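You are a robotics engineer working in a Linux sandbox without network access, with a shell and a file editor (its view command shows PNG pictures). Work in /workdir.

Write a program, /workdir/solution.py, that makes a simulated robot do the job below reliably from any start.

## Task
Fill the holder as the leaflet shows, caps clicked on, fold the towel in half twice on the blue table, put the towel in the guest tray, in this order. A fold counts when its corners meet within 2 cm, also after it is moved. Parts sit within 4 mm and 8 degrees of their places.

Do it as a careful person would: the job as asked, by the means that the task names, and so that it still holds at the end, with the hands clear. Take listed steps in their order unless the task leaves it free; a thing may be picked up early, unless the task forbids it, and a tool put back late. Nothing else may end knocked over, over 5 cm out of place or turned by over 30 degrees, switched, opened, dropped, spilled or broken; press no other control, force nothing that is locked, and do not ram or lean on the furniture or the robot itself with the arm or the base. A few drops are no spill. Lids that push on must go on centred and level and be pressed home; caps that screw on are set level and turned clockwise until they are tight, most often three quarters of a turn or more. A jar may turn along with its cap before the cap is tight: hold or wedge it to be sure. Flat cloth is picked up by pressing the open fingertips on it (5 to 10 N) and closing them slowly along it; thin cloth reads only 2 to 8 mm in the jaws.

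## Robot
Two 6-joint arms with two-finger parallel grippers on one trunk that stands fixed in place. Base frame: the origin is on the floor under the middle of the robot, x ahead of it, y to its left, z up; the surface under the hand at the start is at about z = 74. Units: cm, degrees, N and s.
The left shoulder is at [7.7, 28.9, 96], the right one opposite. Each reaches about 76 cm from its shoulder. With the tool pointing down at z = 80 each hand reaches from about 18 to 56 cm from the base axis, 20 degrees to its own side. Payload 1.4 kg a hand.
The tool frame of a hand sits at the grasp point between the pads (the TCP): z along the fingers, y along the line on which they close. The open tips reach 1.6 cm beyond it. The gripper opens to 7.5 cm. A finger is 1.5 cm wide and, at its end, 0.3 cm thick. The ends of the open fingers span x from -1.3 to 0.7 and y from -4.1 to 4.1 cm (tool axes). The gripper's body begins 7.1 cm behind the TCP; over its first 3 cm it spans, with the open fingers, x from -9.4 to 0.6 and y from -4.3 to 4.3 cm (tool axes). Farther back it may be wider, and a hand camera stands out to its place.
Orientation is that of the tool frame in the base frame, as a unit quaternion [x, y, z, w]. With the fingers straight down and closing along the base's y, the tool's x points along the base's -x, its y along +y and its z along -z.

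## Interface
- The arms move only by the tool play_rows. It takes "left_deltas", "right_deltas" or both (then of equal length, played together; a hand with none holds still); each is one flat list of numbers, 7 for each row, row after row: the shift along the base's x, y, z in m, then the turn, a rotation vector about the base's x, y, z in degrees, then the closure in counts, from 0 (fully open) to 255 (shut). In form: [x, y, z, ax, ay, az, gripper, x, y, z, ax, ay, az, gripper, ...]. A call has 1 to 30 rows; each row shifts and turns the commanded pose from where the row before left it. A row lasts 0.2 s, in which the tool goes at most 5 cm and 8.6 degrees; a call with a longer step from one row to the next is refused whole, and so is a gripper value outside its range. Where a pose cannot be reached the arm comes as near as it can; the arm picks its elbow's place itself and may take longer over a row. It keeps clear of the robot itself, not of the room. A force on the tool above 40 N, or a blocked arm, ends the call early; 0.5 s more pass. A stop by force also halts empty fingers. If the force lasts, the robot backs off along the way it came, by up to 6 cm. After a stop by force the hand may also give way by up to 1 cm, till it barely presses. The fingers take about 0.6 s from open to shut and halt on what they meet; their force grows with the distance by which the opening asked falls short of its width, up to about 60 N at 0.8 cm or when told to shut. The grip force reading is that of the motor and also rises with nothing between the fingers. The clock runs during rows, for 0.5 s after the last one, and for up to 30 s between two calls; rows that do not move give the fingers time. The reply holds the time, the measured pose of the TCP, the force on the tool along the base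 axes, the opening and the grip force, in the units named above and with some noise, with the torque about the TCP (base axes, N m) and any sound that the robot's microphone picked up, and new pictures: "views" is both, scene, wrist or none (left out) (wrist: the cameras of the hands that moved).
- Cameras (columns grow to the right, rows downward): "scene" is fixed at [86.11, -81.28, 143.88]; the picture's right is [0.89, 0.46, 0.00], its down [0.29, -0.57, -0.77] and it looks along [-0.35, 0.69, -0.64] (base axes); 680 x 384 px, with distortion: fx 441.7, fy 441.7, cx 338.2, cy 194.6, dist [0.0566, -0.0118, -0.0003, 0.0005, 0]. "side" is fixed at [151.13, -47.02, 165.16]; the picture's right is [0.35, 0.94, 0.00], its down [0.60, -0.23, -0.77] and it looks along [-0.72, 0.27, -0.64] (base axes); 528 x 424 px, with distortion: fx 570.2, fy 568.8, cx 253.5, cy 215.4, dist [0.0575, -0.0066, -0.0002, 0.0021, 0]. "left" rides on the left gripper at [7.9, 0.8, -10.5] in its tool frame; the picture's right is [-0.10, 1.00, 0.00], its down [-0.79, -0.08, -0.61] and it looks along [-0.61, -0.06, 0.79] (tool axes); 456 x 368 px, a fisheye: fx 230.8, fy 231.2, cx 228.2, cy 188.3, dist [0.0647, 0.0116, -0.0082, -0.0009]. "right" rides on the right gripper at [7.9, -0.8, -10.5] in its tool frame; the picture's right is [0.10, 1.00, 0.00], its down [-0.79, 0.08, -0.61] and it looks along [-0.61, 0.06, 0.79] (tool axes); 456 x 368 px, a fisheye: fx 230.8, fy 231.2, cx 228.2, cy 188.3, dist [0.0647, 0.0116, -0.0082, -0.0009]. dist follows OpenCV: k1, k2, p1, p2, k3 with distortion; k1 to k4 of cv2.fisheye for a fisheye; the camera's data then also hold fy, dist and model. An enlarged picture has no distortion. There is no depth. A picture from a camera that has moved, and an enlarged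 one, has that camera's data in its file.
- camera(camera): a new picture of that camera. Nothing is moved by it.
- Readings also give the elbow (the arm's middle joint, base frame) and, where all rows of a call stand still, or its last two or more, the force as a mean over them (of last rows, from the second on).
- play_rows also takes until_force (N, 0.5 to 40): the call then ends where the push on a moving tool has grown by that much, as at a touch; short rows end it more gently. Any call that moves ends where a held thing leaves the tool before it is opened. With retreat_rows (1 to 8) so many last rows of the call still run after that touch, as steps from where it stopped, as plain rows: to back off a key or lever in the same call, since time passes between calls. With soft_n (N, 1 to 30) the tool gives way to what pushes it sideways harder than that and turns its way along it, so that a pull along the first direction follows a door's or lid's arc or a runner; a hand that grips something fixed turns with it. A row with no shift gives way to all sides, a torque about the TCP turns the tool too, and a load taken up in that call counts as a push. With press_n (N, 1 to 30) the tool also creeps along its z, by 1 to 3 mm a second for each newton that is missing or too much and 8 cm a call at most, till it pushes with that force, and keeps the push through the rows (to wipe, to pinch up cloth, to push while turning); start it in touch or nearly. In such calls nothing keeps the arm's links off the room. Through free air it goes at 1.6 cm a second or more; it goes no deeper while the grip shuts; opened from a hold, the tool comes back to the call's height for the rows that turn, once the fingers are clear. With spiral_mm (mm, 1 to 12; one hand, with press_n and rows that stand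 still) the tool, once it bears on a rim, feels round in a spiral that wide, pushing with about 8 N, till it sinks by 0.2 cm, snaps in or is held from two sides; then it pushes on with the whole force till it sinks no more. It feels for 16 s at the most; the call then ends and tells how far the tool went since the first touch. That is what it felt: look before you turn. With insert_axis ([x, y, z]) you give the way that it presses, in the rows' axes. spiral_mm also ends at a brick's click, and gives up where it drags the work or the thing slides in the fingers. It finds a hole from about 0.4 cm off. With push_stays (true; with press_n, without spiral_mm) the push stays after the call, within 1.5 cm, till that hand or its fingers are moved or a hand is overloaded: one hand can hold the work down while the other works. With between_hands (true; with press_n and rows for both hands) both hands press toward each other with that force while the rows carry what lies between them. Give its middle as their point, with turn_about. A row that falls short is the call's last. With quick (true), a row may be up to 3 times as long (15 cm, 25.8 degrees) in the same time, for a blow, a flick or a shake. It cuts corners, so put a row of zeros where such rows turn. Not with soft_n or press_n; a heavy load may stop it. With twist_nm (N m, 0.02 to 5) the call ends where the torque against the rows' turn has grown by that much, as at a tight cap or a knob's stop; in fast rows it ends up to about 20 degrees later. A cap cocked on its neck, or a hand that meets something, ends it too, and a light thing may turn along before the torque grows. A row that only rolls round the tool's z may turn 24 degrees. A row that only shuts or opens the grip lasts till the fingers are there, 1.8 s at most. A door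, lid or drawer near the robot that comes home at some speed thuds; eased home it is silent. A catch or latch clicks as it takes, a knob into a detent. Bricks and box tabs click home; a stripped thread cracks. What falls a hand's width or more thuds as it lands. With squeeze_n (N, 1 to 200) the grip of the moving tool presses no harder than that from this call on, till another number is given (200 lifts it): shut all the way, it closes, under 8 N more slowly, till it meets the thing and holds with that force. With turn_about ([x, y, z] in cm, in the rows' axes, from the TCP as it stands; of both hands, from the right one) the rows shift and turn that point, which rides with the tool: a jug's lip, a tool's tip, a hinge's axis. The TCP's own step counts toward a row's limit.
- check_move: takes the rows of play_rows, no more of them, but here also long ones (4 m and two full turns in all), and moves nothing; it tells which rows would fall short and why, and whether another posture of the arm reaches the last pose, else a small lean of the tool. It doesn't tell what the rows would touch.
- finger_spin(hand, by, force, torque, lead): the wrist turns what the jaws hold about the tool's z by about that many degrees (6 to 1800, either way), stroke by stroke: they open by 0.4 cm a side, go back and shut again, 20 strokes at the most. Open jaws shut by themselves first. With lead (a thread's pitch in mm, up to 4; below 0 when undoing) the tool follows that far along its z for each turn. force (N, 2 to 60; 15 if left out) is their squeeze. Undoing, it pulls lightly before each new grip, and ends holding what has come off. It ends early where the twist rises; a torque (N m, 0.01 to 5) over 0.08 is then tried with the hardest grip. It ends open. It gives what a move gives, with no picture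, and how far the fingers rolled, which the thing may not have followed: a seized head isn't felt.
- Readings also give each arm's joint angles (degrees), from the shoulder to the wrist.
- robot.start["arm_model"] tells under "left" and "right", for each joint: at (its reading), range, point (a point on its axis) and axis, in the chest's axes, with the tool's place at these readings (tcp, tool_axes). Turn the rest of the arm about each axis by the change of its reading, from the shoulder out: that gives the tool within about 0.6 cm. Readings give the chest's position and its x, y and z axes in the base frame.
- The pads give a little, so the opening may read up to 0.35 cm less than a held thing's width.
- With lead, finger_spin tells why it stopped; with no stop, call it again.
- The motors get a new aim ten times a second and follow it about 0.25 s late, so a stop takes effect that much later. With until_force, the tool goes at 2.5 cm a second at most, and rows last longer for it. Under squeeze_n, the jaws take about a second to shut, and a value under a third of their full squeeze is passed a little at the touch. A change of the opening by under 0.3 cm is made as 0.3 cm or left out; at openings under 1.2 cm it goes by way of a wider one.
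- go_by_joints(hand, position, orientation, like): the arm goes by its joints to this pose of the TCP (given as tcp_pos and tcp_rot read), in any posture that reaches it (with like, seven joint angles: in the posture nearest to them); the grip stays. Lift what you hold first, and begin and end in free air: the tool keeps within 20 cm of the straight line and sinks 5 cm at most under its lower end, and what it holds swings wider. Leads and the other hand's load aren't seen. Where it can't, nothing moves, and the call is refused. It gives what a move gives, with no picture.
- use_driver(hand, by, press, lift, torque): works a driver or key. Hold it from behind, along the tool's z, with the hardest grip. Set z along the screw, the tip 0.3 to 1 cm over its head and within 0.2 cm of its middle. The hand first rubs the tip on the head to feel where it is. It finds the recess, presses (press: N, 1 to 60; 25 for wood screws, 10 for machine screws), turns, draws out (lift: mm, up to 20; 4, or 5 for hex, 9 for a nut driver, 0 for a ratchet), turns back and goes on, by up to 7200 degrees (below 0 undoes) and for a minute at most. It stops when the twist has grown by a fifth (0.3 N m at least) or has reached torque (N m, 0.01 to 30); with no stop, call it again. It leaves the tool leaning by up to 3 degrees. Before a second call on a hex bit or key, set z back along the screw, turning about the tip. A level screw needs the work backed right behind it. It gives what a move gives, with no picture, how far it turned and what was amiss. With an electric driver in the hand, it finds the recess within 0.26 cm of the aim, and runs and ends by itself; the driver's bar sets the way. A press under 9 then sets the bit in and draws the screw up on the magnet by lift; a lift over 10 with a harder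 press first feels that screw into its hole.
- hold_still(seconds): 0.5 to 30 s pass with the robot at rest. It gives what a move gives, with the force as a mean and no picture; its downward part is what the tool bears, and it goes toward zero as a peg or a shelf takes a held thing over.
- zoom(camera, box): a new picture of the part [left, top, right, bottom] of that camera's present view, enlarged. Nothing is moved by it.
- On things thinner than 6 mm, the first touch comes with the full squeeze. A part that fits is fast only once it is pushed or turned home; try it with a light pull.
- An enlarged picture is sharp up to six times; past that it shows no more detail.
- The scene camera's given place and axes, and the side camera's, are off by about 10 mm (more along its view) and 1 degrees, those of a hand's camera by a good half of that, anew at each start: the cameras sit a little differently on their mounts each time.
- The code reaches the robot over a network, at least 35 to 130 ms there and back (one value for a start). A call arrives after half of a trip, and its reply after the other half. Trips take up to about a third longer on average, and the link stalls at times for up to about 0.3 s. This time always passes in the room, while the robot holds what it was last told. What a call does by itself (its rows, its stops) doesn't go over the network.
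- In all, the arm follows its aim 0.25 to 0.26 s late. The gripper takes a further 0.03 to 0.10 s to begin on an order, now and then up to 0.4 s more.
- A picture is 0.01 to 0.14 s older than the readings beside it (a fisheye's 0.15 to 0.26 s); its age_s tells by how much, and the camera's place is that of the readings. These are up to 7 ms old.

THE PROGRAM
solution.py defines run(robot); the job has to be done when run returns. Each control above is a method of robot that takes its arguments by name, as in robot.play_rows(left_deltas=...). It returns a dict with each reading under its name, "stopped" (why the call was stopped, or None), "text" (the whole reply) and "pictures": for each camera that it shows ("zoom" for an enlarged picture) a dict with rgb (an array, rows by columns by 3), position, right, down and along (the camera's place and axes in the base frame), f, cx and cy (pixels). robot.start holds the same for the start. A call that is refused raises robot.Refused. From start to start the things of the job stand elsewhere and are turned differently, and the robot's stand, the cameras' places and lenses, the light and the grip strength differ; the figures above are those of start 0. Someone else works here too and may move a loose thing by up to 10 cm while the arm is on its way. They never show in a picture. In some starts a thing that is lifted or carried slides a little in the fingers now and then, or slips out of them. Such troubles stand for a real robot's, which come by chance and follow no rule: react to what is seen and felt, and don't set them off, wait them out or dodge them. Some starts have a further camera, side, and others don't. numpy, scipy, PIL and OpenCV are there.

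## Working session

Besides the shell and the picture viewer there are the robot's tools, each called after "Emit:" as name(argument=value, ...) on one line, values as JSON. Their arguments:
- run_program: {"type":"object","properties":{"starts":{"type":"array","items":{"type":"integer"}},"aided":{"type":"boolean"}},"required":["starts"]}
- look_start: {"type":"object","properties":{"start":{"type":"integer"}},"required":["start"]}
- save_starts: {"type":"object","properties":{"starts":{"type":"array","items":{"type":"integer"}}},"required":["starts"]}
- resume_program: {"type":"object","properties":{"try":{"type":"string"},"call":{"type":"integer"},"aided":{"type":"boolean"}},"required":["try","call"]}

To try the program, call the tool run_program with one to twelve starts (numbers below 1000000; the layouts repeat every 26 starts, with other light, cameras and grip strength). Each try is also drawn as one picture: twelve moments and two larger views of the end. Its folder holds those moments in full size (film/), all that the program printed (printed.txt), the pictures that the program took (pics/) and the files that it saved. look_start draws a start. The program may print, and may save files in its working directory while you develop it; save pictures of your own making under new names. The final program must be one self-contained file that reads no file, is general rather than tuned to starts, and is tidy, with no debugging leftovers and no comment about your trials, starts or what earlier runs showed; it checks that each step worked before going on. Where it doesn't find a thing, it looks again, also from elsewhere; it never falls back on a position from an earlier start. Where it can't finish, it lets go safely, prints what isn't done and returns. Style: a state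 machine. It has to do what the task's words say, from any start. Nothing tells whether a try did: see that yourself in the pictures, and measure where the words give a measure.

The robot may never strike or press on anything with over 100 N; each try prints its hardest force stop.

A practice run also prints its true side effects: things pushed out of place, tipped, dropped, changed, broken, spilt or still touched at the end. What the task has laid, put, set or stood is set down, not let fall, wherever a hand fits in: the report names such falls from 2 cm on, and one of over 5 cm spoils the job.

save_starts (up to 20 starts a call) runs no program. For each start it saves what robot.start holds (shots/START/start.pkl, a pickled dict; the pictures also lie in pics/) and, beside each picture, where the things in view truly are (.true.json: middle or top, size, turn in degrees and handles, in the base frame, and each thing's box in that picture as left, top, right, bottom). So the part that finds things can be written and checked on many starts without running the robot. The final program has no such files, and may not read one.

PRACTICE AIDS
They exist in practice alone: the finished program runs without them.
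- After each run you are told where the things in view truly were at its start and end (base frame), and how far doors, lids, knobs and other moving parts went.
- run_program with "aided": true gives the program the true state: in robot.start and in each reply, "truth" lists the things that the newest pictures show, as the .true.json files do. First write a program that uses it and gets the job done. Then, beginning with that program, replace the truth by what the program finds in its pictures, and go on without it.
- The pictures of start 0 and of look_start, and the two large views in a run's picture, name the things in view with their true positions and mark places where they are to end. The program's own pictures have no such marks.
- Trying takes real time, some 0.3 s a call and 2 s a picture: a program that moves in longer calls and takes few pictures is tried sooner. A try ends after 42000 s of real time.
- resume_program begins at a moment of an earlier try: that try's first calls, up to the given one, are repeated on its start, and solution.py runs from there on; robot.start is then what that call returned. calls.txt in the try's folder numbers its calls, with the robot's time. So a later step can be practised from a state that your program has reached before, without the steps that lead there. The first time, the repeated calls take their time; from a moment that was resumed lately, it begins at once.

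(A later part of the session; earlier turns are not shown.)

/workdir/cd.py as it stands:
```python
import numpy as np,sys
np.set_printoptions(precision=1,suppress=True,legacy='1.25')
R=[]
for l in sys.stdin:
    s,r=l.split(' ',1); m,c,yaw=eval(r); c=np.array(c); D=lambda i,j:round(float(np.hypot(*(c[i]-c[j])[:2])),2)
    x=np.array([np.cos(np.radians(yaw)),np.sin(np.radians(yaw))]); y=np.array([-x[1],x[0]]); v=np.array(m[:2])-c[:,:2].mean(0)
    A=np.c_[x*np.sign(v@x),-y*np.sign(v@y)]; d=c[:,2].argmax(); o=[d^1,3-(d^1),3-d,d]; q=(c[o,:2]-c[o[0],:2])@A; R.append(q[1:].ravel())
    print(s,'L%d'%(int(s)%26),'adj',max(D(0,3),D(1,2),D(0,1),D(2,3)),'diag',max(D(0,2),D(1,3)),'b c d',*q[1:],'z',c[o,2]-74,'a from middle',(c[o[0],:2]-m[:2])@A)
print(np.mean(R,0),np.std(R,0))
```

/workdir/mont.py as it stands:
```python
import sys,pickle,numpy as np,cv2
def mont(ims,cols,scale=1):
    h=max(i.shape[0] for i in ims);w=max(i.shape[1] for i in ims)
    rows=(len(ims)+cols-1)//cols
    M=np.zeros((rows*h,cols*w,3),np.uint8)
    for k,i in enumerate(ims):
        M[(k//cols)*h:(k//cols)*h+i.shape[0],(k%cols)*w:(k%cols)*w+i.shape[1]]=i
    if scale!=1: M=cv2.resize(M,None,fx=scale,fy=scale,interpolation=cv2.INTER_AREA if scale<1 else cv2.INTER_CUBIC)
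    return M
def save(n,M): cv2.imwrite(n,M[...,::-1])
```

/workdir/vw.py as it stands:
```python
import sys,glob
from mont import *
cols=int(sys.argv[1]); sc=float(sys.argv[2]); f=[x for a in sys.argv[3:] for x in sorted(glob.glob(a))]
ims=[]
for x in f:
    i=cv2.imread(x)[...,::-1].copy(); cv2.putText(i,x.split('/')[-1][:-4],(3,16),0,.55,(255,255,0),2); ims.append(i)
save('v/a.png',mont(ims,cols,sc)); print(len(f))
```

```bash
cd /workdir && cp solution.py solution_152.py && cp -r src src_152 && cat > ends152.txt <<'E'
456 [72.6, -26.6, 75.7],[[61.4, -30.0, 75.3], [61.6, -29.3, 75.0], [62.2, -28.1, 74.8], [61.9, -29.6, 76.6]],-43
457 [71.2, -21.9, 75.9],[[61.0, -27.3, 75.0], [60.9, -27.5, 75.5], [61.3, -26.2, 77.1], [61.6, -26.6, 74.8]],-36
458 [74.0, -29.9, 75.9],[[63.0, -34.0, 74.8], [63.6, -33.4, 77.2], [63.9, -34.5, 76.6], [63.6, -34.4, 75.5]],-45
459 [72.0, -25.9, 76.0],[[64.2, -31.2, 74.8], [64.0, -33.3, 78.2], [63.9, -33.6, 77.7], [63.3, -33.5, 76.4]],-19
460 [37.5, -28.2, 75.7],[[41.8, -38.6, 76.1], [42.0, -37.3, 74.8], [42.6, -38.2, 75.2], [43.7, -38.3, 75.3]],-117
462 [56.6, -43.0, 75.7],[[48.2, -35.3, 75.9], [47.8, -35.1, 75.2], [48.6, -35.0, 74.8], [48.8, -35.4, 77.0]],-105
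463 [43.4, -44.1, 75.6],[[33.6, -37.8, 75.1], [33.5, -37.7, 75.7], [35.1, -37.3, 76.8], [34.5, -37.7, 74.8]],-92
464 [43.1, -30.0, 75.6],[[34.7, -23.1, 76.7], [34.1, -23.4, 74.8], [33.3, -23.7, 75.4], [33.4, -23.5, 76.1]],-91
465 [54.4, -32.8, 75.7],[[47.0, -25.3, 74.8], [46.9, -24.9, 76.6], [46.1, -24.2, 76.0], [45.9, -24.8, 75.0]],-109
466 [35.4, -34.6, 75.7],[[30.1, -25.1, 76.6], [29.5, -24.9, 74.8], [29.7, -24.8, 75.6], [28.4, -25.0, 76.0]],-117
467 [42.4, -39.3, 75.7],[[36.8, -29.0, 75.0], [37.1, -29.0, 75.8], [38.4, -29.1, 76.9], [37.8, -29.3, 74.8]],-121
E
python cd.py < ends152.txt; cat runs/152_start461/printed.txt; ls runs/152_start461; ls runs/152_start461/pics | wc -l
```

```text
456 L14 adj 1.53 diag 2.06 b c d [0.4 1.3] [0.7 1.9] [0.8 1.3] z [0.8 1.  1.3 2.6] a from middle [-6.6  8.2]
457 L15 adj 1.36 diag 1.14 b c d [-0.1  0.9] [-0.   1.1] [-0.5 -0.1] z [0.8 1.  1.5 3.1] a from middle [-5.   9.4]
458 L16 adj 1.14 diag 1.03 b c d [ 0.7 -0.1] [ 1.  -0.3] [ 0.  -0.8] z [0.8 1.5 2.6 3.2] a from middle [-4.9 10.7]
459 L17 adj 2.47 diag 2.42 b c d [-0.1  2.5] [0.5 2.4] [0.5 2.1] z [0.8 2.4 3.7 4.2] a from middle [-5.6  7.6]
460 L18 adj 1.92 diag 1.97 b c d [-0.5  0.9] [-0.1  2. ] [-1.2  0.4] z [0.8 1.2 1.3 2.1] a from middle [-6.1  8.1]
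462 L20 adj 0.81 diag 1.04 b c d [0.3 0.7] [0.4 0.3] [ 0.3 -0.3] z [0.8 1.2 1.9 3. ] a from middle [-5.7  9.8]
463 L21 adj 1.65 diag 1.58 b c d [0.1 0.9] [0. 1.] [-0.4 -0.6] z [0.8 1.1 1.7 2.8] a from middle [-6.1  9.1]
464 L22 adj 1.36 diag 1.52 b c d [0.3 0.8] [0.1 0.7] [-0.3 -0.6] z [0.8 1.4 2.1 2.7] a from middle [-6.4  9.1]
465 L23 adj 1.21 diag 1.42 b c d [-0.1  1.2] [-0.7  1.2] [-0.3  0.2] z [0.8 1.  2.  2.6] a from middle [-4.7  9.4]
466 L24 adj 1.7 diag 1.1 b c d [-0.2 -0.1] [0.6 0.9] [-0.1 -0.6] z [0.8 1.6 2.  2.6] a from middle [-6.   9.7]
467 L25 adj 1.3 diag 1.6 b c d [0.3 1. ] [0.1 0.8] [-0.5 -0.4] z [0.8 1.  1.8 2.9] a from middle [-6.2  9.1]
[ 0.1  0.9  0.2  1.1 -0.2  0. ] [0.3 0.7 0.5 0.7 0.5 0.9]
Setback in put: the left arm stopped: stopped in row 7 (left hand): the held thing left the tool; the commanded pose is now the measured one.
Setback in pick: the cap is not as it was seen before.
Setback in pick: the cap is not as it was seen before.
Setback in put: the left arm stopped: stopped in row 3 (left hand): the held thing left the tool; the commanded pose is now the measured one.
Not done: the shampoo has no cap on.
Not done: the towel does not lie neatly folded in the tray.
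calls.txt
film
film.png
pics
printed.txt
solution.py
306
```

View /workdir/runs/152_start461/film.png

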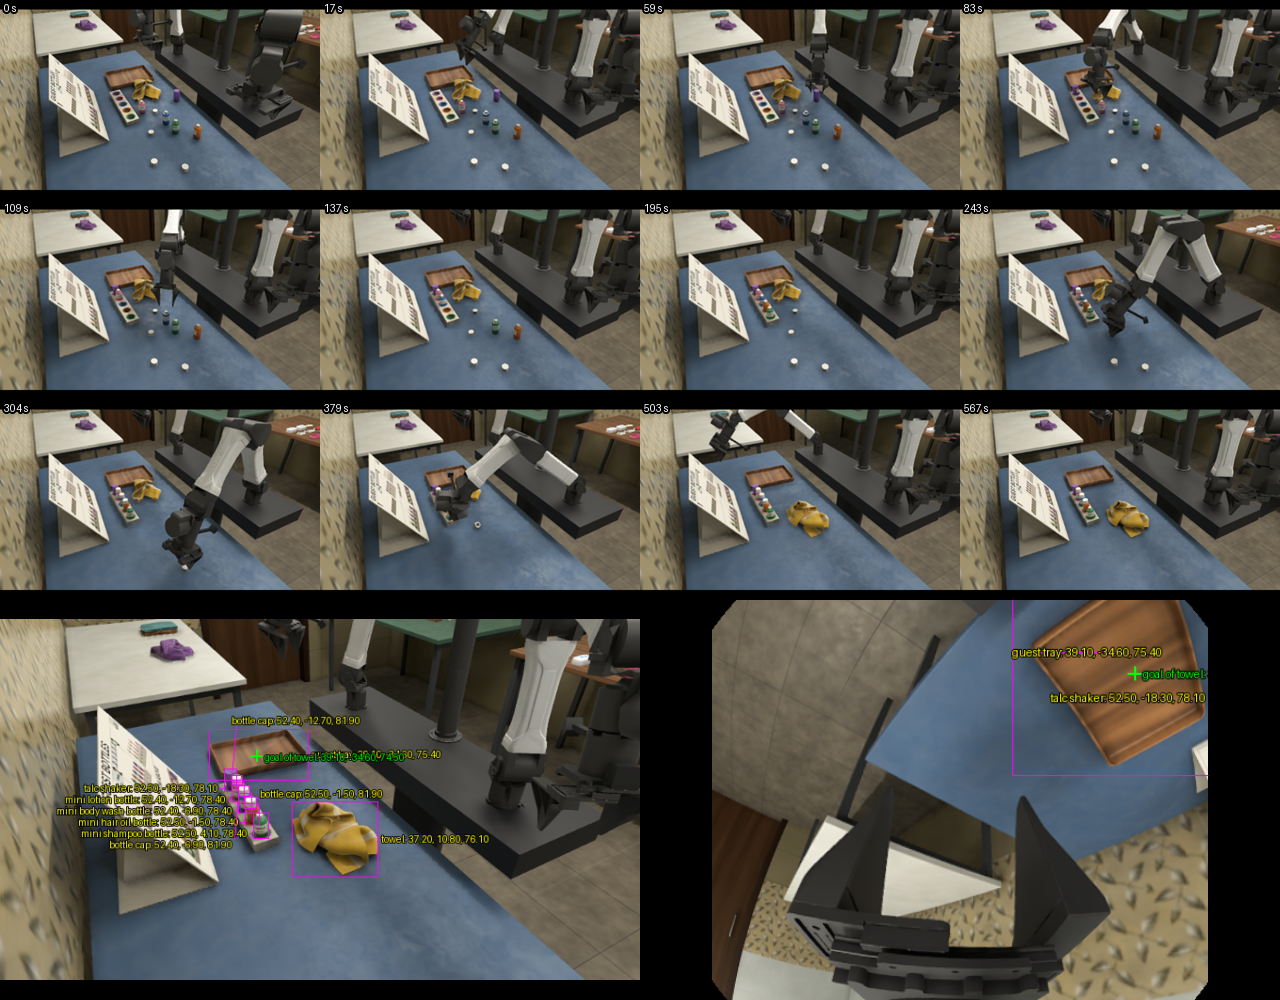

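```bash
cd /workdir && grep -n -i "left the tool\|stopped" runs/152_start461/calls.txt | cut -c1-220; sed -n 235,300p runs/152_start461/calls.txt | cut -c1-170; ls runs/152_start459/pics | tail -40; tail -45 runs/152_start459/calls.txt | cut -c1-130
```

```text
235 340.7 s camera
236 342.9 s play_rows
237 343.0 s camera
238 344.6 s play_rows
239 345.9 s play_rows
240 346.0 s camera
241 348.0 s play_rows
242 348.1 s camera
243 350.8 s play_rows
244 350.9 s camera
245 352.6 s play_rows
246 354.4 s play_rows
247 354.5 s camera
248 359.5 s play_rows
249 359.6 s camera
250 361.2 s play_rows
251 361.3 s camera
252 363.3 s play_rows
253 365.4 s play_rows
254 367.2 s play_rows
255 369.0 s play_rows
256 370.8 s play_rows
257 372.7 s play_rows
258 374.5 s play_rows
259 376.3 s play_rows
260 377.6 s play_rows
261 377.7 s camera
262 379.4 s play_rows
263 380.3 s play_rows
264 381.1 s play_rows
265 383.6 s play_rows
266 383.7 s camera
267 388.5 s play_rows
268 393.0 s play_rows
269 393.1 s camera
270 394.7 s play_rows
271 394.8 s camera
272 396.4 s play_rows
273 396.6 s camera
274 400.7 s play_rows
275 404.0 s play_rows
276 404.1 s camera
277 407.5 s play_rows
278 411.4 s play_rows
279 411.5 s camera
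280 413.0 s play_rows
281 413.1 s camera
282 415.0 s play_rows
283 415.1 s camera
284 416.5 s play_rows
285 416.8 s camera
286 419.6 s play_rows
287 419.7 s camera
288 421.7 s play_rows
289 421.8 s camera
290 425.0 s play_rows
291 425.1 s camera
292 428.2 s play_rows
293 428.3 s camera
294 430.5 s play_rows
295 430.6 s camera
296 437.7 s play_rows
297 443.5 s play_rows
298 443.6 s camera
299 445.3 s play_rows
300 446.7 s play_rows
369_right.json
369_right.png
377_left.json
377_left.png
381_right.json
381_right.png
384_left.json
384_left.png
386_left.json
386_left.png
389_right.json
389_right.png
396_right.json
396_right.png
404_right.json
404_right.png
406_right.json
406_right.png
408_right.json
408_right.png
409_side.json
409_side.png
410_scene.json
410_scene.png
412_right.json
412_right.png
419_right.json
419_right.png
420_side.json
420_side.png
421_scene.json
421_scene.png
426_side.json
426_side.png
427_scene.json
427_scene.png
430_right.json
430_right.png
432_right.json
432_right.png
343 572.8 s play_rows
344 573.1 s camera
345 574.6 s play_rows
346 576.0 s play_rows
347 577.8 s play_rows
348 580.8 s play_rows
349 585.0 s play_rows
350 585.0 s camera
351 586.8 s play_rows
352 588.2 s play_rows
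353 590.0 s play_rows
354 591.7 s play_rows
355 593.1 s play_rows
356 593.9 s play_rows
357 596.5 s play_rows
358 596.6 s camera
359 597.7 s play_rows
360 597.8 s camera
361 600.2 s play_rows
362 600.3 s camera
363 600.4 s camera
364 600.5 s camera
365 604.4 s play_rows
366 604.4 s camera
367 605.9 s play_rows
368 607.3 s play_rows
369 609.1 s play_rows
370 613.4 s play_rows
371 617.1 s play_rows
372 623.2 s play_rows
373 623.3 s camera
374 623.4 s camera
375 623.5 s camera
376 628.5 s play_rows
377 630.7 s play_rows
378 632.2 s play_rows
379 634.2 s play_rows
380 634.3 s camera
381 634.4 s camera
382 635.2 s play_rows
383 636.4 s play_rows
384 636.5 s camera
385 637.5 s play_rows
386 637.6 s camera
387 641.8 s play_rows
```

View /workdir/runs/152_start459/film.png

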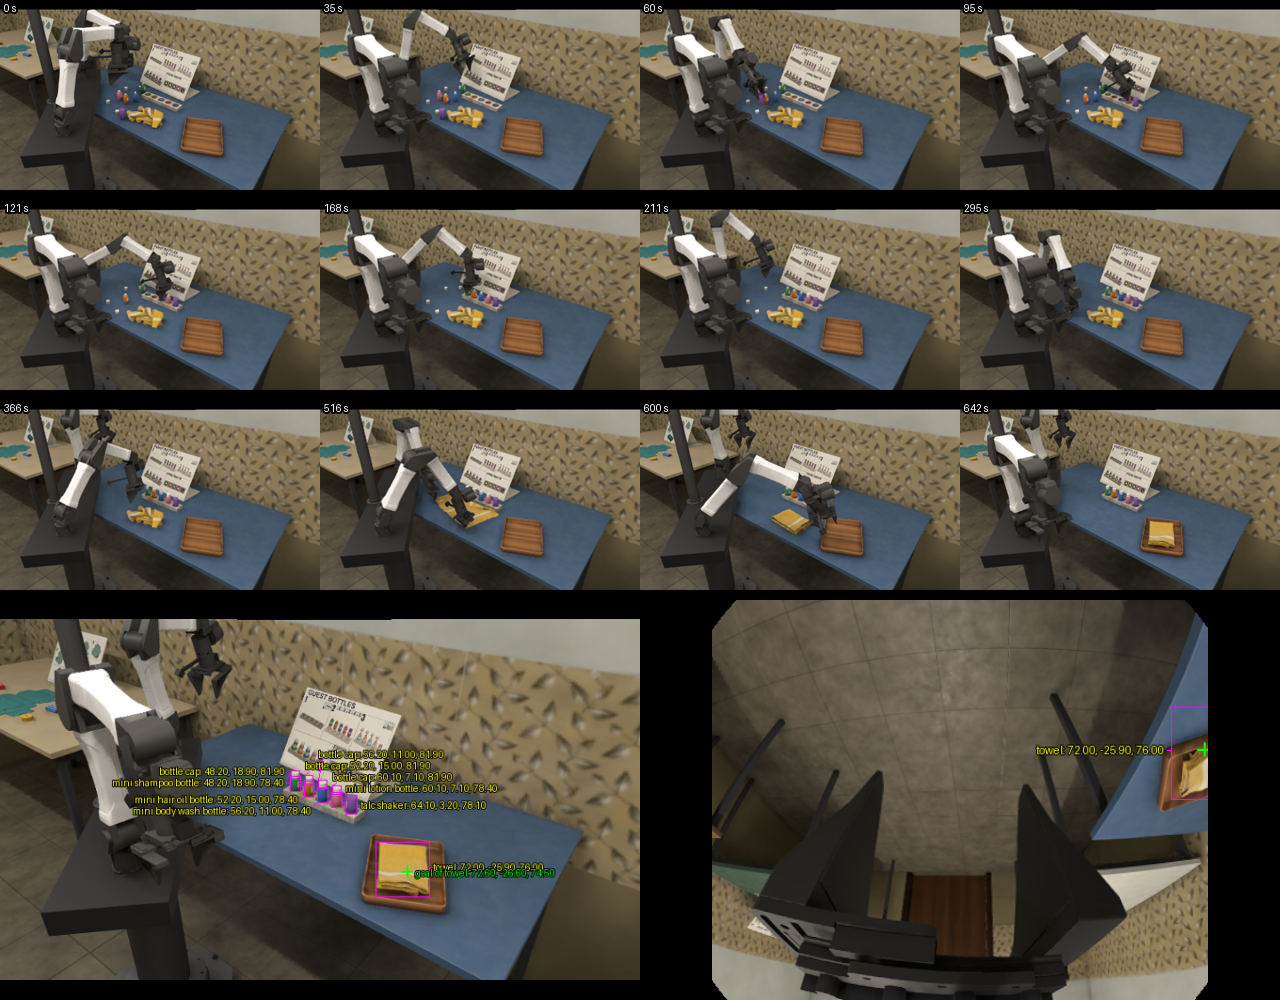

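```bash
cd /workdir && P=runs/152_start459/pics; python vw.py 3 1.3 $P/389_right.png $P/396_right.png $P/404_right.png $P/406_right.png $P/408_right.png $P/412_right.png $P/419_right.png $P/430_right.png $P/432_right.png; ls src; grep -n "STACK_GRIP\|LIFT_STACK\|LAY_STACK\|SECOND_FOLD\|STRIP_GRIP" src/*.py | head -20
```

```text
9
a_geometry.py
b_vision.py
c_calibration.py
d_scene.py
e_arm.py
f_holder.py
g_towel.py
h_strokes.py
i_folding.py
j_job.py
src/h_strokes.py:67:    lay = stroke(STACK_GRIP.along + np.minimum(6.4 * rest, 5.6), -3.2 - run_up * rest, [25.5, 21.5, 19.5, 17, 14, 9.5, 5.2, 2],
src/h_strokes.py:74:STRIP_GRIP = EdgeGrip(layers=2, along=6.5, opening=5.0, lean=22, rest=0.8, drag=0.65)
src/h_strokes.py:75:STACK_GRIP = EdgeGrip(layers=4, along=2.7, opening=6.5, lean=26, rest=1.2, press=12.0, drag=0.25, rows=15, bulk=0.6)
src/h_strokes.py:79:SECOND_FOLD = second_fold_stroke(STRIP_GRIP)
src/h_strokes.py:80:LIFT_STACK = stack_lifting_stroke(STACK_GRIP)
src/h_strokes.py:231:        carries = [(Course.along(arm, STACK_GRIP.opening, (end, LIFT_STACK[[1, -1]])).costs + berth).min(-1)
src/h_strokes.py:235:            flips = (Corner(flap.pose[index] @ shift([(0, 0, 0), (-2, 0, 0)]), flap.side), SECOND_FOLD[1::2])
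src/h_strokes.py:236:            second = np.min([Course.along(arm, STRIP_GRIP.opening, flips).cost for arm in arms], 0).clip(0, (np.inf, DEAR)).mean()
src/h_strokes.py:295:    ways = [way(TOP_GRIP if top else STRIP_GRIP, tip.point - 4 * level(tip.outward), tip.outward + swing, 2 + abs(swing) / 25)
src/i_folding.py:255:    course = cheapest(Course.along(arm, STRIP_GRIP.opening, (flap, SECOND_FOLD)) for arm in arms)
src/i_folding.py:256:    arm, pinch = course.arm, Pinch(course.arm, STRIP_GRIP, flap, course.poses())
src/i_folding.py:261:        arc, landing = SECOND_FOLD[2:], Corner(corner.pose, flap.side).moved(-0.3, LONG)
src/i_folding.py:281:    courses = [Course.along(arm, STACK_GRIP.opening, (corner, LIFT_STACK)) for arm in arms]
src/i_folding.py:288:    take_hold(Pinch(arm, STACK_GRIP, corner, poses))
```

View /workdir/v/a.png

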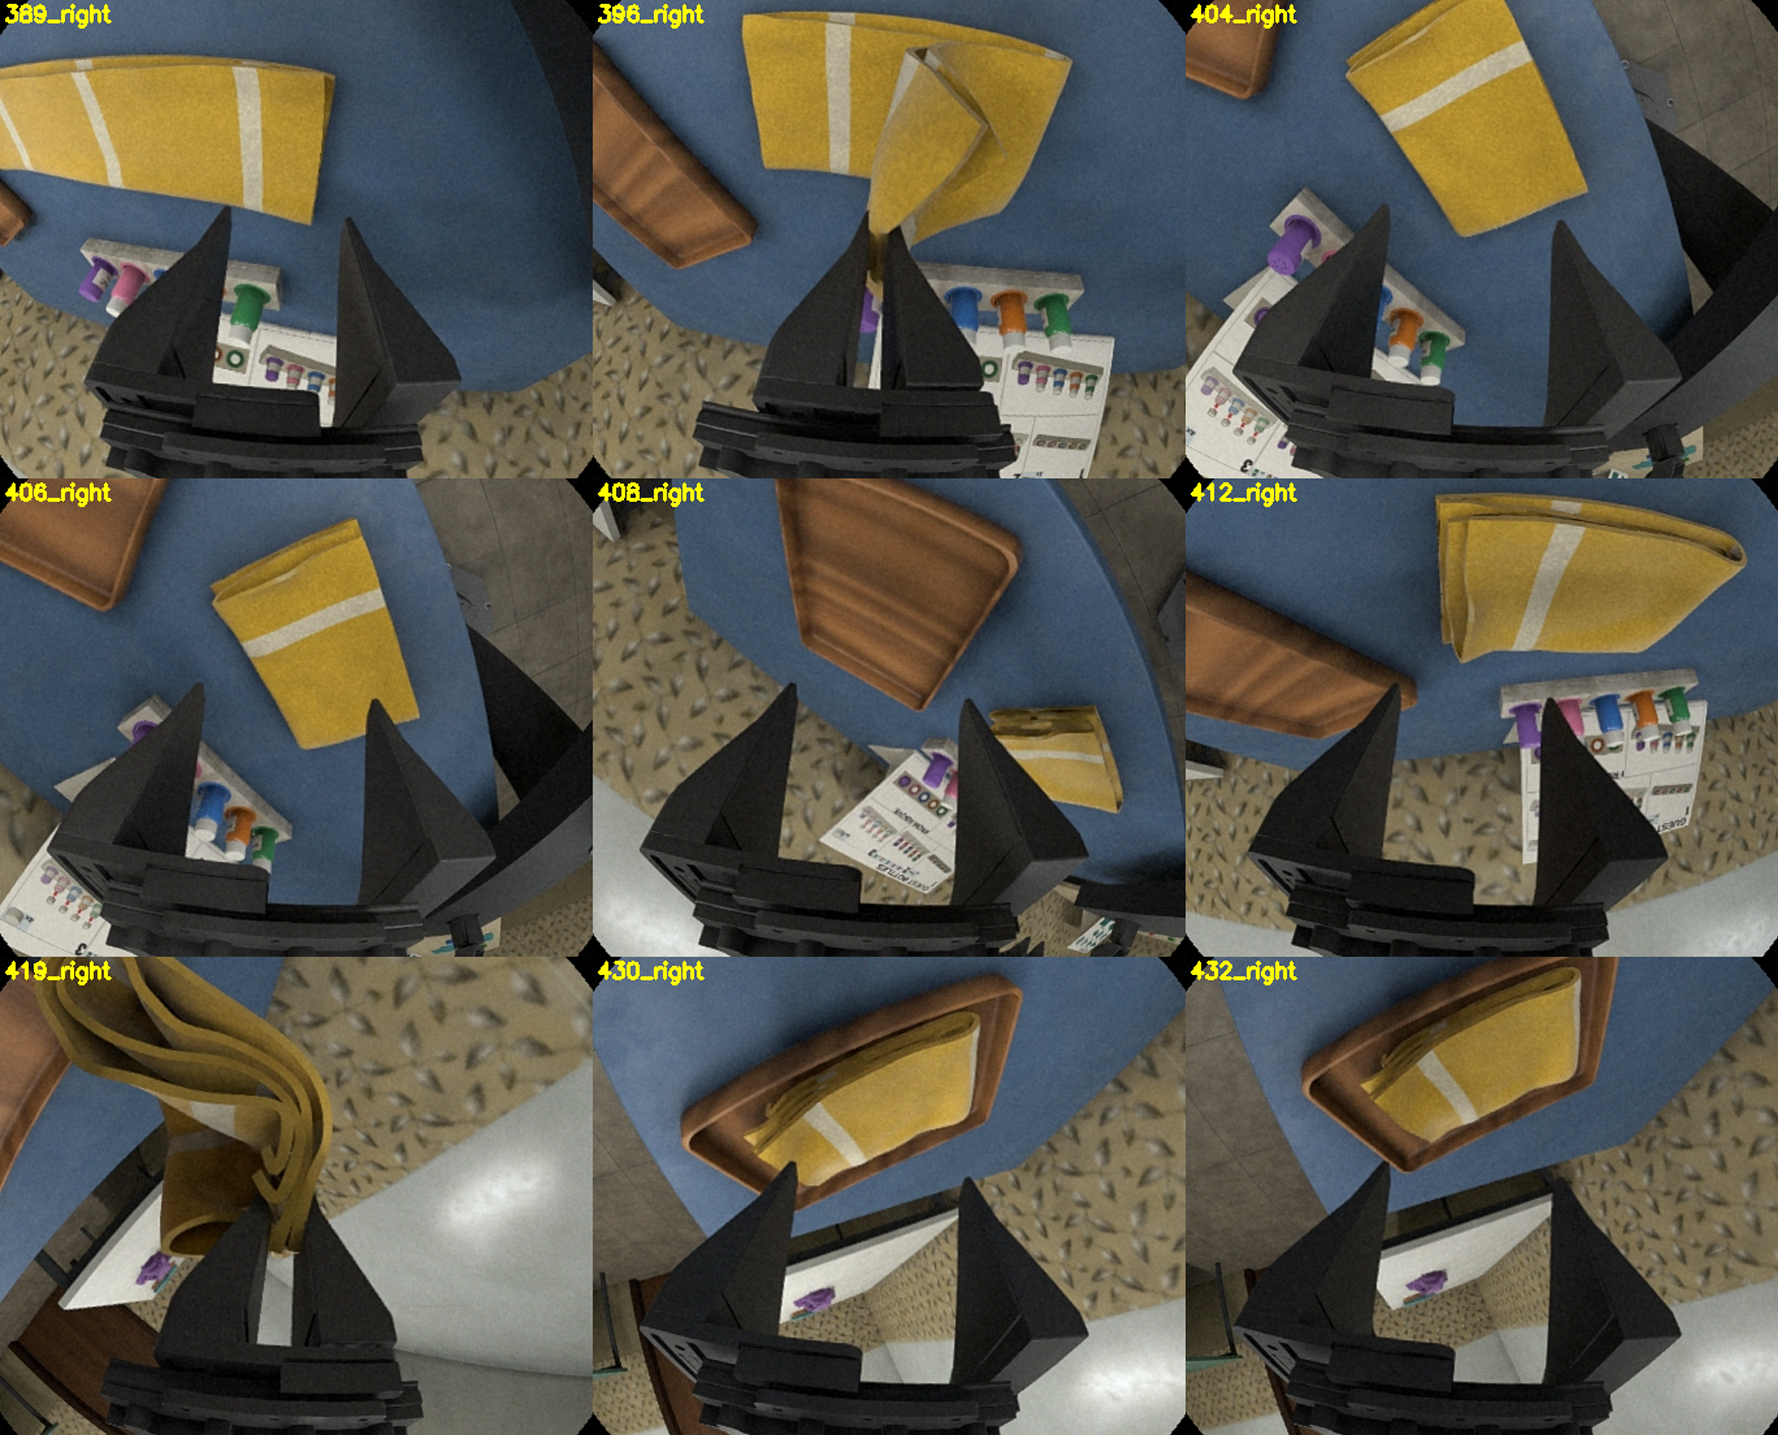

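```bash
cd /workdir && sed -n 1,135p src/h_strokes.py; cat > q75.py <<'E'
import sys,glob,cv2,numpy as np
out=[]
for r in sys.argv[1:]:
    fs=[f for f in sorted(glob.glob(f'runs/{r}/pics/*.png'),key=lambda f:int(f.split('/')[-1].split('_')[0])) if 'right' in f or 'left' in f][-2:]
    for f in fs:
        im=cv2.imread(f); h=cv2.cvtColor(im,cv2.COLOR_BGR2HSV)
        m=((h[...,0]>17)&(h[...,0]<30)&(h[...,1]>150)&(h[...,2]>60)).astype(np.uint8)
        n,l,st,c=cv2.connectedComponentsWithStats(cv2.morphologyEx(m,cv2.MORPH_OPEN,np.ones((5,5))))
        if n<2: continue
        k=1+st[1:,4].argmax(); x,y=c[k]
        cr=cv2.getRectSubPix(im,(220,165),(float(x),float(y))); cr=cv2.resize(cr,None,fx=2,fy=2,interpolation=cv2.INTER_CUBIC)
        cr=np.clip(255*(cr/255.)**0.7,0,255).astype(np.uint8)
        cv2.putText(cr,r,(3,15),0,0.5,(255,255,255),1); out.append(cr)
while len(out)%4: out.append(out[0]*0)
cv2.imwrite('v/b.png',np.vstack([np.hstack(out[i:i+4]) for i in range(0,len(out),4)]))
E
python q75.py 152_start459 151_start449 151_start452 151_start445 152_start456 152_start460
```

```text
# ---------------------------------------------------------------------------------------------
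# Planning the ways of the towel
# ---------------------------------------------------------------------------------------------

NIP = np.array([0.2, 0.0, 1.6])
TILTS = np.arange(-25, 76, 7.5)
SWIVELS_ON_CLOTH = np.arange(-60, 61, 20)
LEANS = np.array([-20, -10, 0, 12, 24, 36, 48])
# Degrees by which the hand's stance may stray: while the cloth lies, bends, hangs from both hands and from one.
FIRM, EASY, FREE, LOOSE = 5, 20, 35, 60
SHAKING_HEIGHTS = (48, 43, 38)
DEAR = 10
ARM_LENGTH = 81


class EdgeGrip:
    """A pinch across an edge: one fingertip bears on the cloth, the other sweeps the hem up against it.

    The first rests so high over the table and drags the cloth for a share of the closing. The hand therefore leans more
    and more as it closes: by the degrees given at least, and further where the arm can. A good catch reads more than its bulk.
    """

    def __init__(self, layers, along, opening, lean, rest, press=5.0, drag=0.0, clear=1.0, floor=-0.3, rows=8, bulk=0.0):
        self.layers, self.along, self.opening, self.lean, self.press, self.clear = layers, along, opening, lean, press, clear
        self.bulk, self.hem, self.gaps = bulk, opening - clear, np.linspace(opening, min(1 + 0.3 * layers, 1.6), rows)
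        leans = np.degrees(np.arcsin(rest / (self.gaps + 0.3)))
        self.outer_finger = stroke(along, clear - (1 - drag) * (opening - self.gaps), floor, leans, 0)
        shut_at = drag * (opening - self.gaps[-1]) - self.hem
        self.start = np.array([[min(3.5, along + 2), -1, 10, leans[0], EASY], [along, shut_at, 0, self.lean, FIRM]])


def stroke(along, outward, height, lean, give):
    """A way for the fingertips in the axes of a corner."""
    return np.stack(np.broadcast_arrays(along, outward, height, lean, give), -1).astype(float)


def first_fold_strokes(grip):
    """Peeling the towel up, laying its lower half away from the robot, and bringing the upper half back.

    The lower edge must meet the table on a shallow slope, or it would roll under.
    """
    angles, radius = np.radians([90, 70, 55, 35, 20, 0]), 12.25 - grip.hem
    peel = stroke(0, -grip.hem - np.array([1, 4]), [6, 14], grip.lean, 10)
    lay = stroke(0, [4, 3, -0.5, -4, -6.5, -10.4, -13.5, -14.5], [27, 25.2, 24, 23, 22, 18.5, 15.5, 12.5], grip.lean, 10)
    arc = stroke(0, radius * np.cos(angles) - 12.25, 1.7 + 0.9 * radius * np.sin(angles), grip.lean, [10] * 5 + [FIRM])
    return np.r_[grip.start, peel], np.r_[lay, arc]


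def second_fold_stroke(grip):
    """The pinch, an arc to the strip's other end, and the way out from under the hem."""
    angles, radius = np.radians(np.arange(18, 181, 18)), LONG / 2 - grip.hem - 1.0
    shares = (1 - np.cos(angles)) / 2
    arc = stroke(grip.along, -grip.hem - 2 * radius * shares, 2.8 * shares + 0.8 * radius * np.sin(angles),
                 np.linspace(grip.lean, 5, 10), [EASY] * 9 + [15])
    return np.r_[grip.start, arc, arc[-1:] + (0, -2.5, 3.5, 0, 0)]


def stack_lifting_stroke(grip):
    """The stack is held close by its corners, which keeps them together, so it hangs askew."""
    return np.r_[grip.start, stroke(grip.along + np.array([0, 0.6, 1.7, 3.4]), -grip.hem - np.array([0, 3, 8, 12]),
                                    [5, 11, 18, 25], grip.lean, [10, 15, EASY, EASY])]


def stack_laying_stroke(run_up):
    """Laying the stack down with the crease first, and the way out. With a run-up shorter than itself it lies less smoothly."""
    rest = np.array([1, 0.955, 0.85, 0.715, 0.57, 0.36, 0.17, 0])
    lay = stroke(STACK_GRIP.along + np.minimum(6.4 * rest, 5.6), -3.2 - run_up * rest, [25.5, 21.5, 19.5, 17, 14, 9.5, 5.2, 2],
                 [35, 37, 39, 41, 43, 43, 35, 22], [EASY] + [8] * 6 + [FIRM])
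    return np.r_[lay, lay[-1:] + (0, 2, 2.5, 10, 3)]


SHEET_GRIP = EdgeGrip(layers=1, along=2.0, opening=4.2, lean=15, rest=0.43)
HEM_GRIP = EdgeGrip(layers=1, along=0.0, opening=3.5, lean=15, rest=0.43)
STRIP_GRIP = EdgeGrip(layers=2, along=6.5, opening=5.0, lean=22, rest=0.8, drag=0.65)
STACK_GRIP = EdgeGrip(layers=4, along=2.7, opening=6.5, lean=26, rest=1.2, press=12.0, drag=0.25, rows=15, bulk=0.6)
# With both fingertips lightly on the cloth, only its top layer comes along.
TOP_GRIP = EdgeGrip(layers=0, along=2.0, opening=3.2, lean=0, rest=0.0, press=2.0, clear=-1.5, floor=-0.8)
PEEL, FIRST_FOLD = first_fold_strokes(HEM_GRIP)
SECOND_FOLD = second_fold_stroke(STRIP_GRIP)
LIFT_STACK = stack_lifting_stroke(STACK_GRIP)
# Where the stack hangs before it is laid down, in the axes of the corner to be.
HANGING_STACK = grid([0, 8, 16], [-24.5, -20], [8, 16])


def effort(arm, poses, opening):
    """How awkward poses are for an arm: without end where they are out of reach or something is in the way."""
    angles, slack = arm.reach(poses)
    cost, near = np.full(slack.shape, np.inf), slack > 1
    centres, radii = arm.balls(angles[near], opening)
    over_table = np.where(radii > 1.3, centres[..., 2] - TABLE_Z - 1.5, 9)
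    room = (np.minimum(arm.scene.gap(centres, hollow=True, margin=0.7), over_table) - radii) * np.where(radii < 0.7, 2.5, 1)
    room = np.minimum(room.min(-1), arm.body_room(angles[near], opening))
    cost[near] = np.where(room > 0.3, 8 / np.minimum(slack[near], 16) + 1 / np.clip(room, 0.3, 3), np.inf)
    return cost


class Course:
    """An arm's way through frames for its fingertips, priced for each stance (tilt) of the hand.

    At each frame the hand may tilt and swivel from that stance by about the degrees given, and lean more or less.
    """

    def __init__(self, arm, frames, give, opening, swivels=(0,), leans=(0,)):
        stances, choices = grid([0], TILTS), grid(swivels, TILTS, leans)
        holds = turn(0, -choices[:, 2]) @ tool_pose(0 * UP, *choices[:, :2].T) @ shift(-NIP)
        self.options = frames[..., None, :, :] @ holds
        straying = (norm(stances[:, None] - choices[:, :2]) / np.reshape(give, (-1, 1, 1))) ** 2
        leaning = (choices[:, 2] / np.where(place(frames)[..., 2:] > TABLE_Z + 1, 30, 3)) ** 2
        cost = (effort(arm, self.options, opening) + leaning)[..., None, :] + straying
        self.picks, cost = cost.argmin(-1), cost.min(-1)
        self.costs = cost.mean(-2) + 0.3 * cost.max(-2) + abs(TILTS - 10) / 40
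        self.arm, self.cost = arm, self.costs.min(-1)

    @classmethod
    def along(cls, arm, opening, *parts, **freedom):
        """The course for strokes, each given with its corner."""
        frames = np.concatenate([corner.frames(rows) for corner, rows in parts], -3)
        return cls(arm, frames, np.concatenate([rows[:, 4] for _, rows in parts]), opening, **freedom)

    def poses(self, stance=None):
        stance = self.costs.argmin() if stance is None else stance
        if np.isinf(self.costs[stance]):
            raise Trouble(f'the {self.arm.hand} arm has no way with the towel')
        return self.options[np.arange(len(self.options)), self.picks[:, stance]]


def hem_course(arm, facing, *parts, leans=LEANS):
    """The course of a hand that holds the long edge beside a corner; each stroke is given with its corner."""
    course = Course.along(arm, HEM_GRIP.opening, *[(corner.hem(facing), rows) for corner, rows in parts], leans=facing * leans)
    course.facing = facing
    return course


def hanging_course(arm, facing, frames, give=FREE, pinches=np.empty((0, 4, 4)), opening=3.0):
    """A course on which the towel hangs from a hand that faces left (1), right (-1) or about ahead (0)."""
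```

View /workdir/v/b.png

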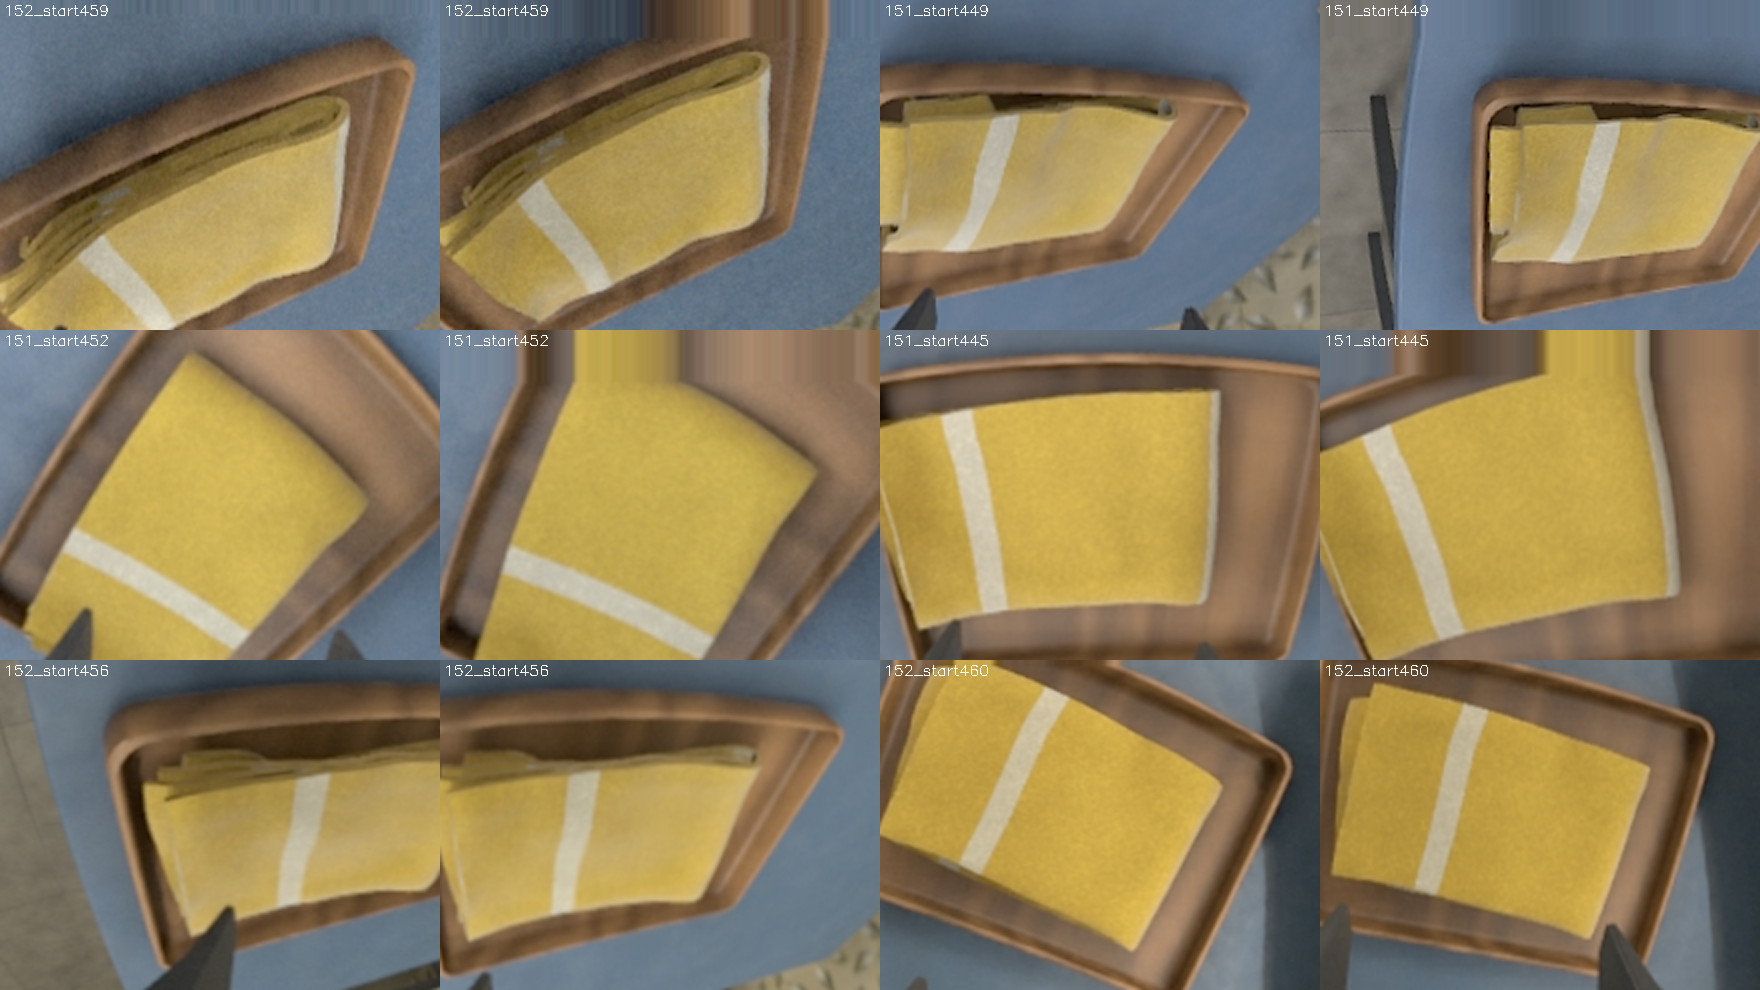

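```bash
cd /workdir && P=runs/152_start461/pics; ls $P/*.png | sed 's/.*\///' | sort -n | awk -F_ '$1>215 && $1<305' | tr '\n' ' '; cat $P/$(ls $P | grep json | sort -n | sed -n 100p) | head -c 600; sed -n 195,236p runs/152_start461/calls.txt | tr '\n' ';'
```

```text
217_left.png 220_left.png 222_left.png 225_left.png 227_left.png 229_left.png 240_left.png 242_left.png 245_left.png 247_left.png 250_left.png 253_left.png 255_left.png 257_left.png 260_left.png 262_left.png 264_left.png 266_left.png 268_left.png 272_left.png 274_left.png 277_left.png 279_left.png 281_left.png 284_left.png 287_left.png 289_left.png 299_left.png {"position": [24.14, -12.97, 92.29], "right": [0.1271, 0.9048, 0.4064], "down": [0.327, -0.425, 0.844], "along": [0.9364, 0.0256, -0.3499], "f": 230.8, "cx": 228.2, "cy": 188.3, "fy": 231.2, "dist": [0.0647, 0.0116, -0.0082, -0.0009], "model": "fisheye", "age_s": 0.228}195 281.6 s play_rows;196 281.8 s camera;197 283.9 s play_rows;198 285.7 s play_rows;199 286.5 s play_rows;200 288.8 s play_rows;201 290.2 s play_rows;202 291.6 s play_rows;203 295.5 s play_rows;204 296.3 s play_rows;205 297.3 s play_rows;206 297.4 s camera;207 301.4 s play_rows;208 301.5 s camera;209 303.6 s play_rows;210 303.7 s camera;211 305.5 s play_rows;212 305.6 s camera;213 306.9 s play_rows;214 308.8 s play_rows;215 308.9 s camera;216 310.9 s play_rows;217 312.3 s play_rows;218 312.4 s camera;219 315.1 s play_rows;220 315.2 s camera;221 317.4 s play_rows;222 317.5 s camera;223 319.8 s play_rows;224 319.9 s camera;225 320.8 s play_rows;226 320.9 s camera;227 331.0 s play_rows;228 331.1 s camera;229 333.1 s play_rows;230 333.2 s camera;231 335.6 s play_rows;232 335.7 s camera;233 337.8 s play_rows;234 340.6 s play_rows;235 340.7 s camera;236 342.9 s play_rows;
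```

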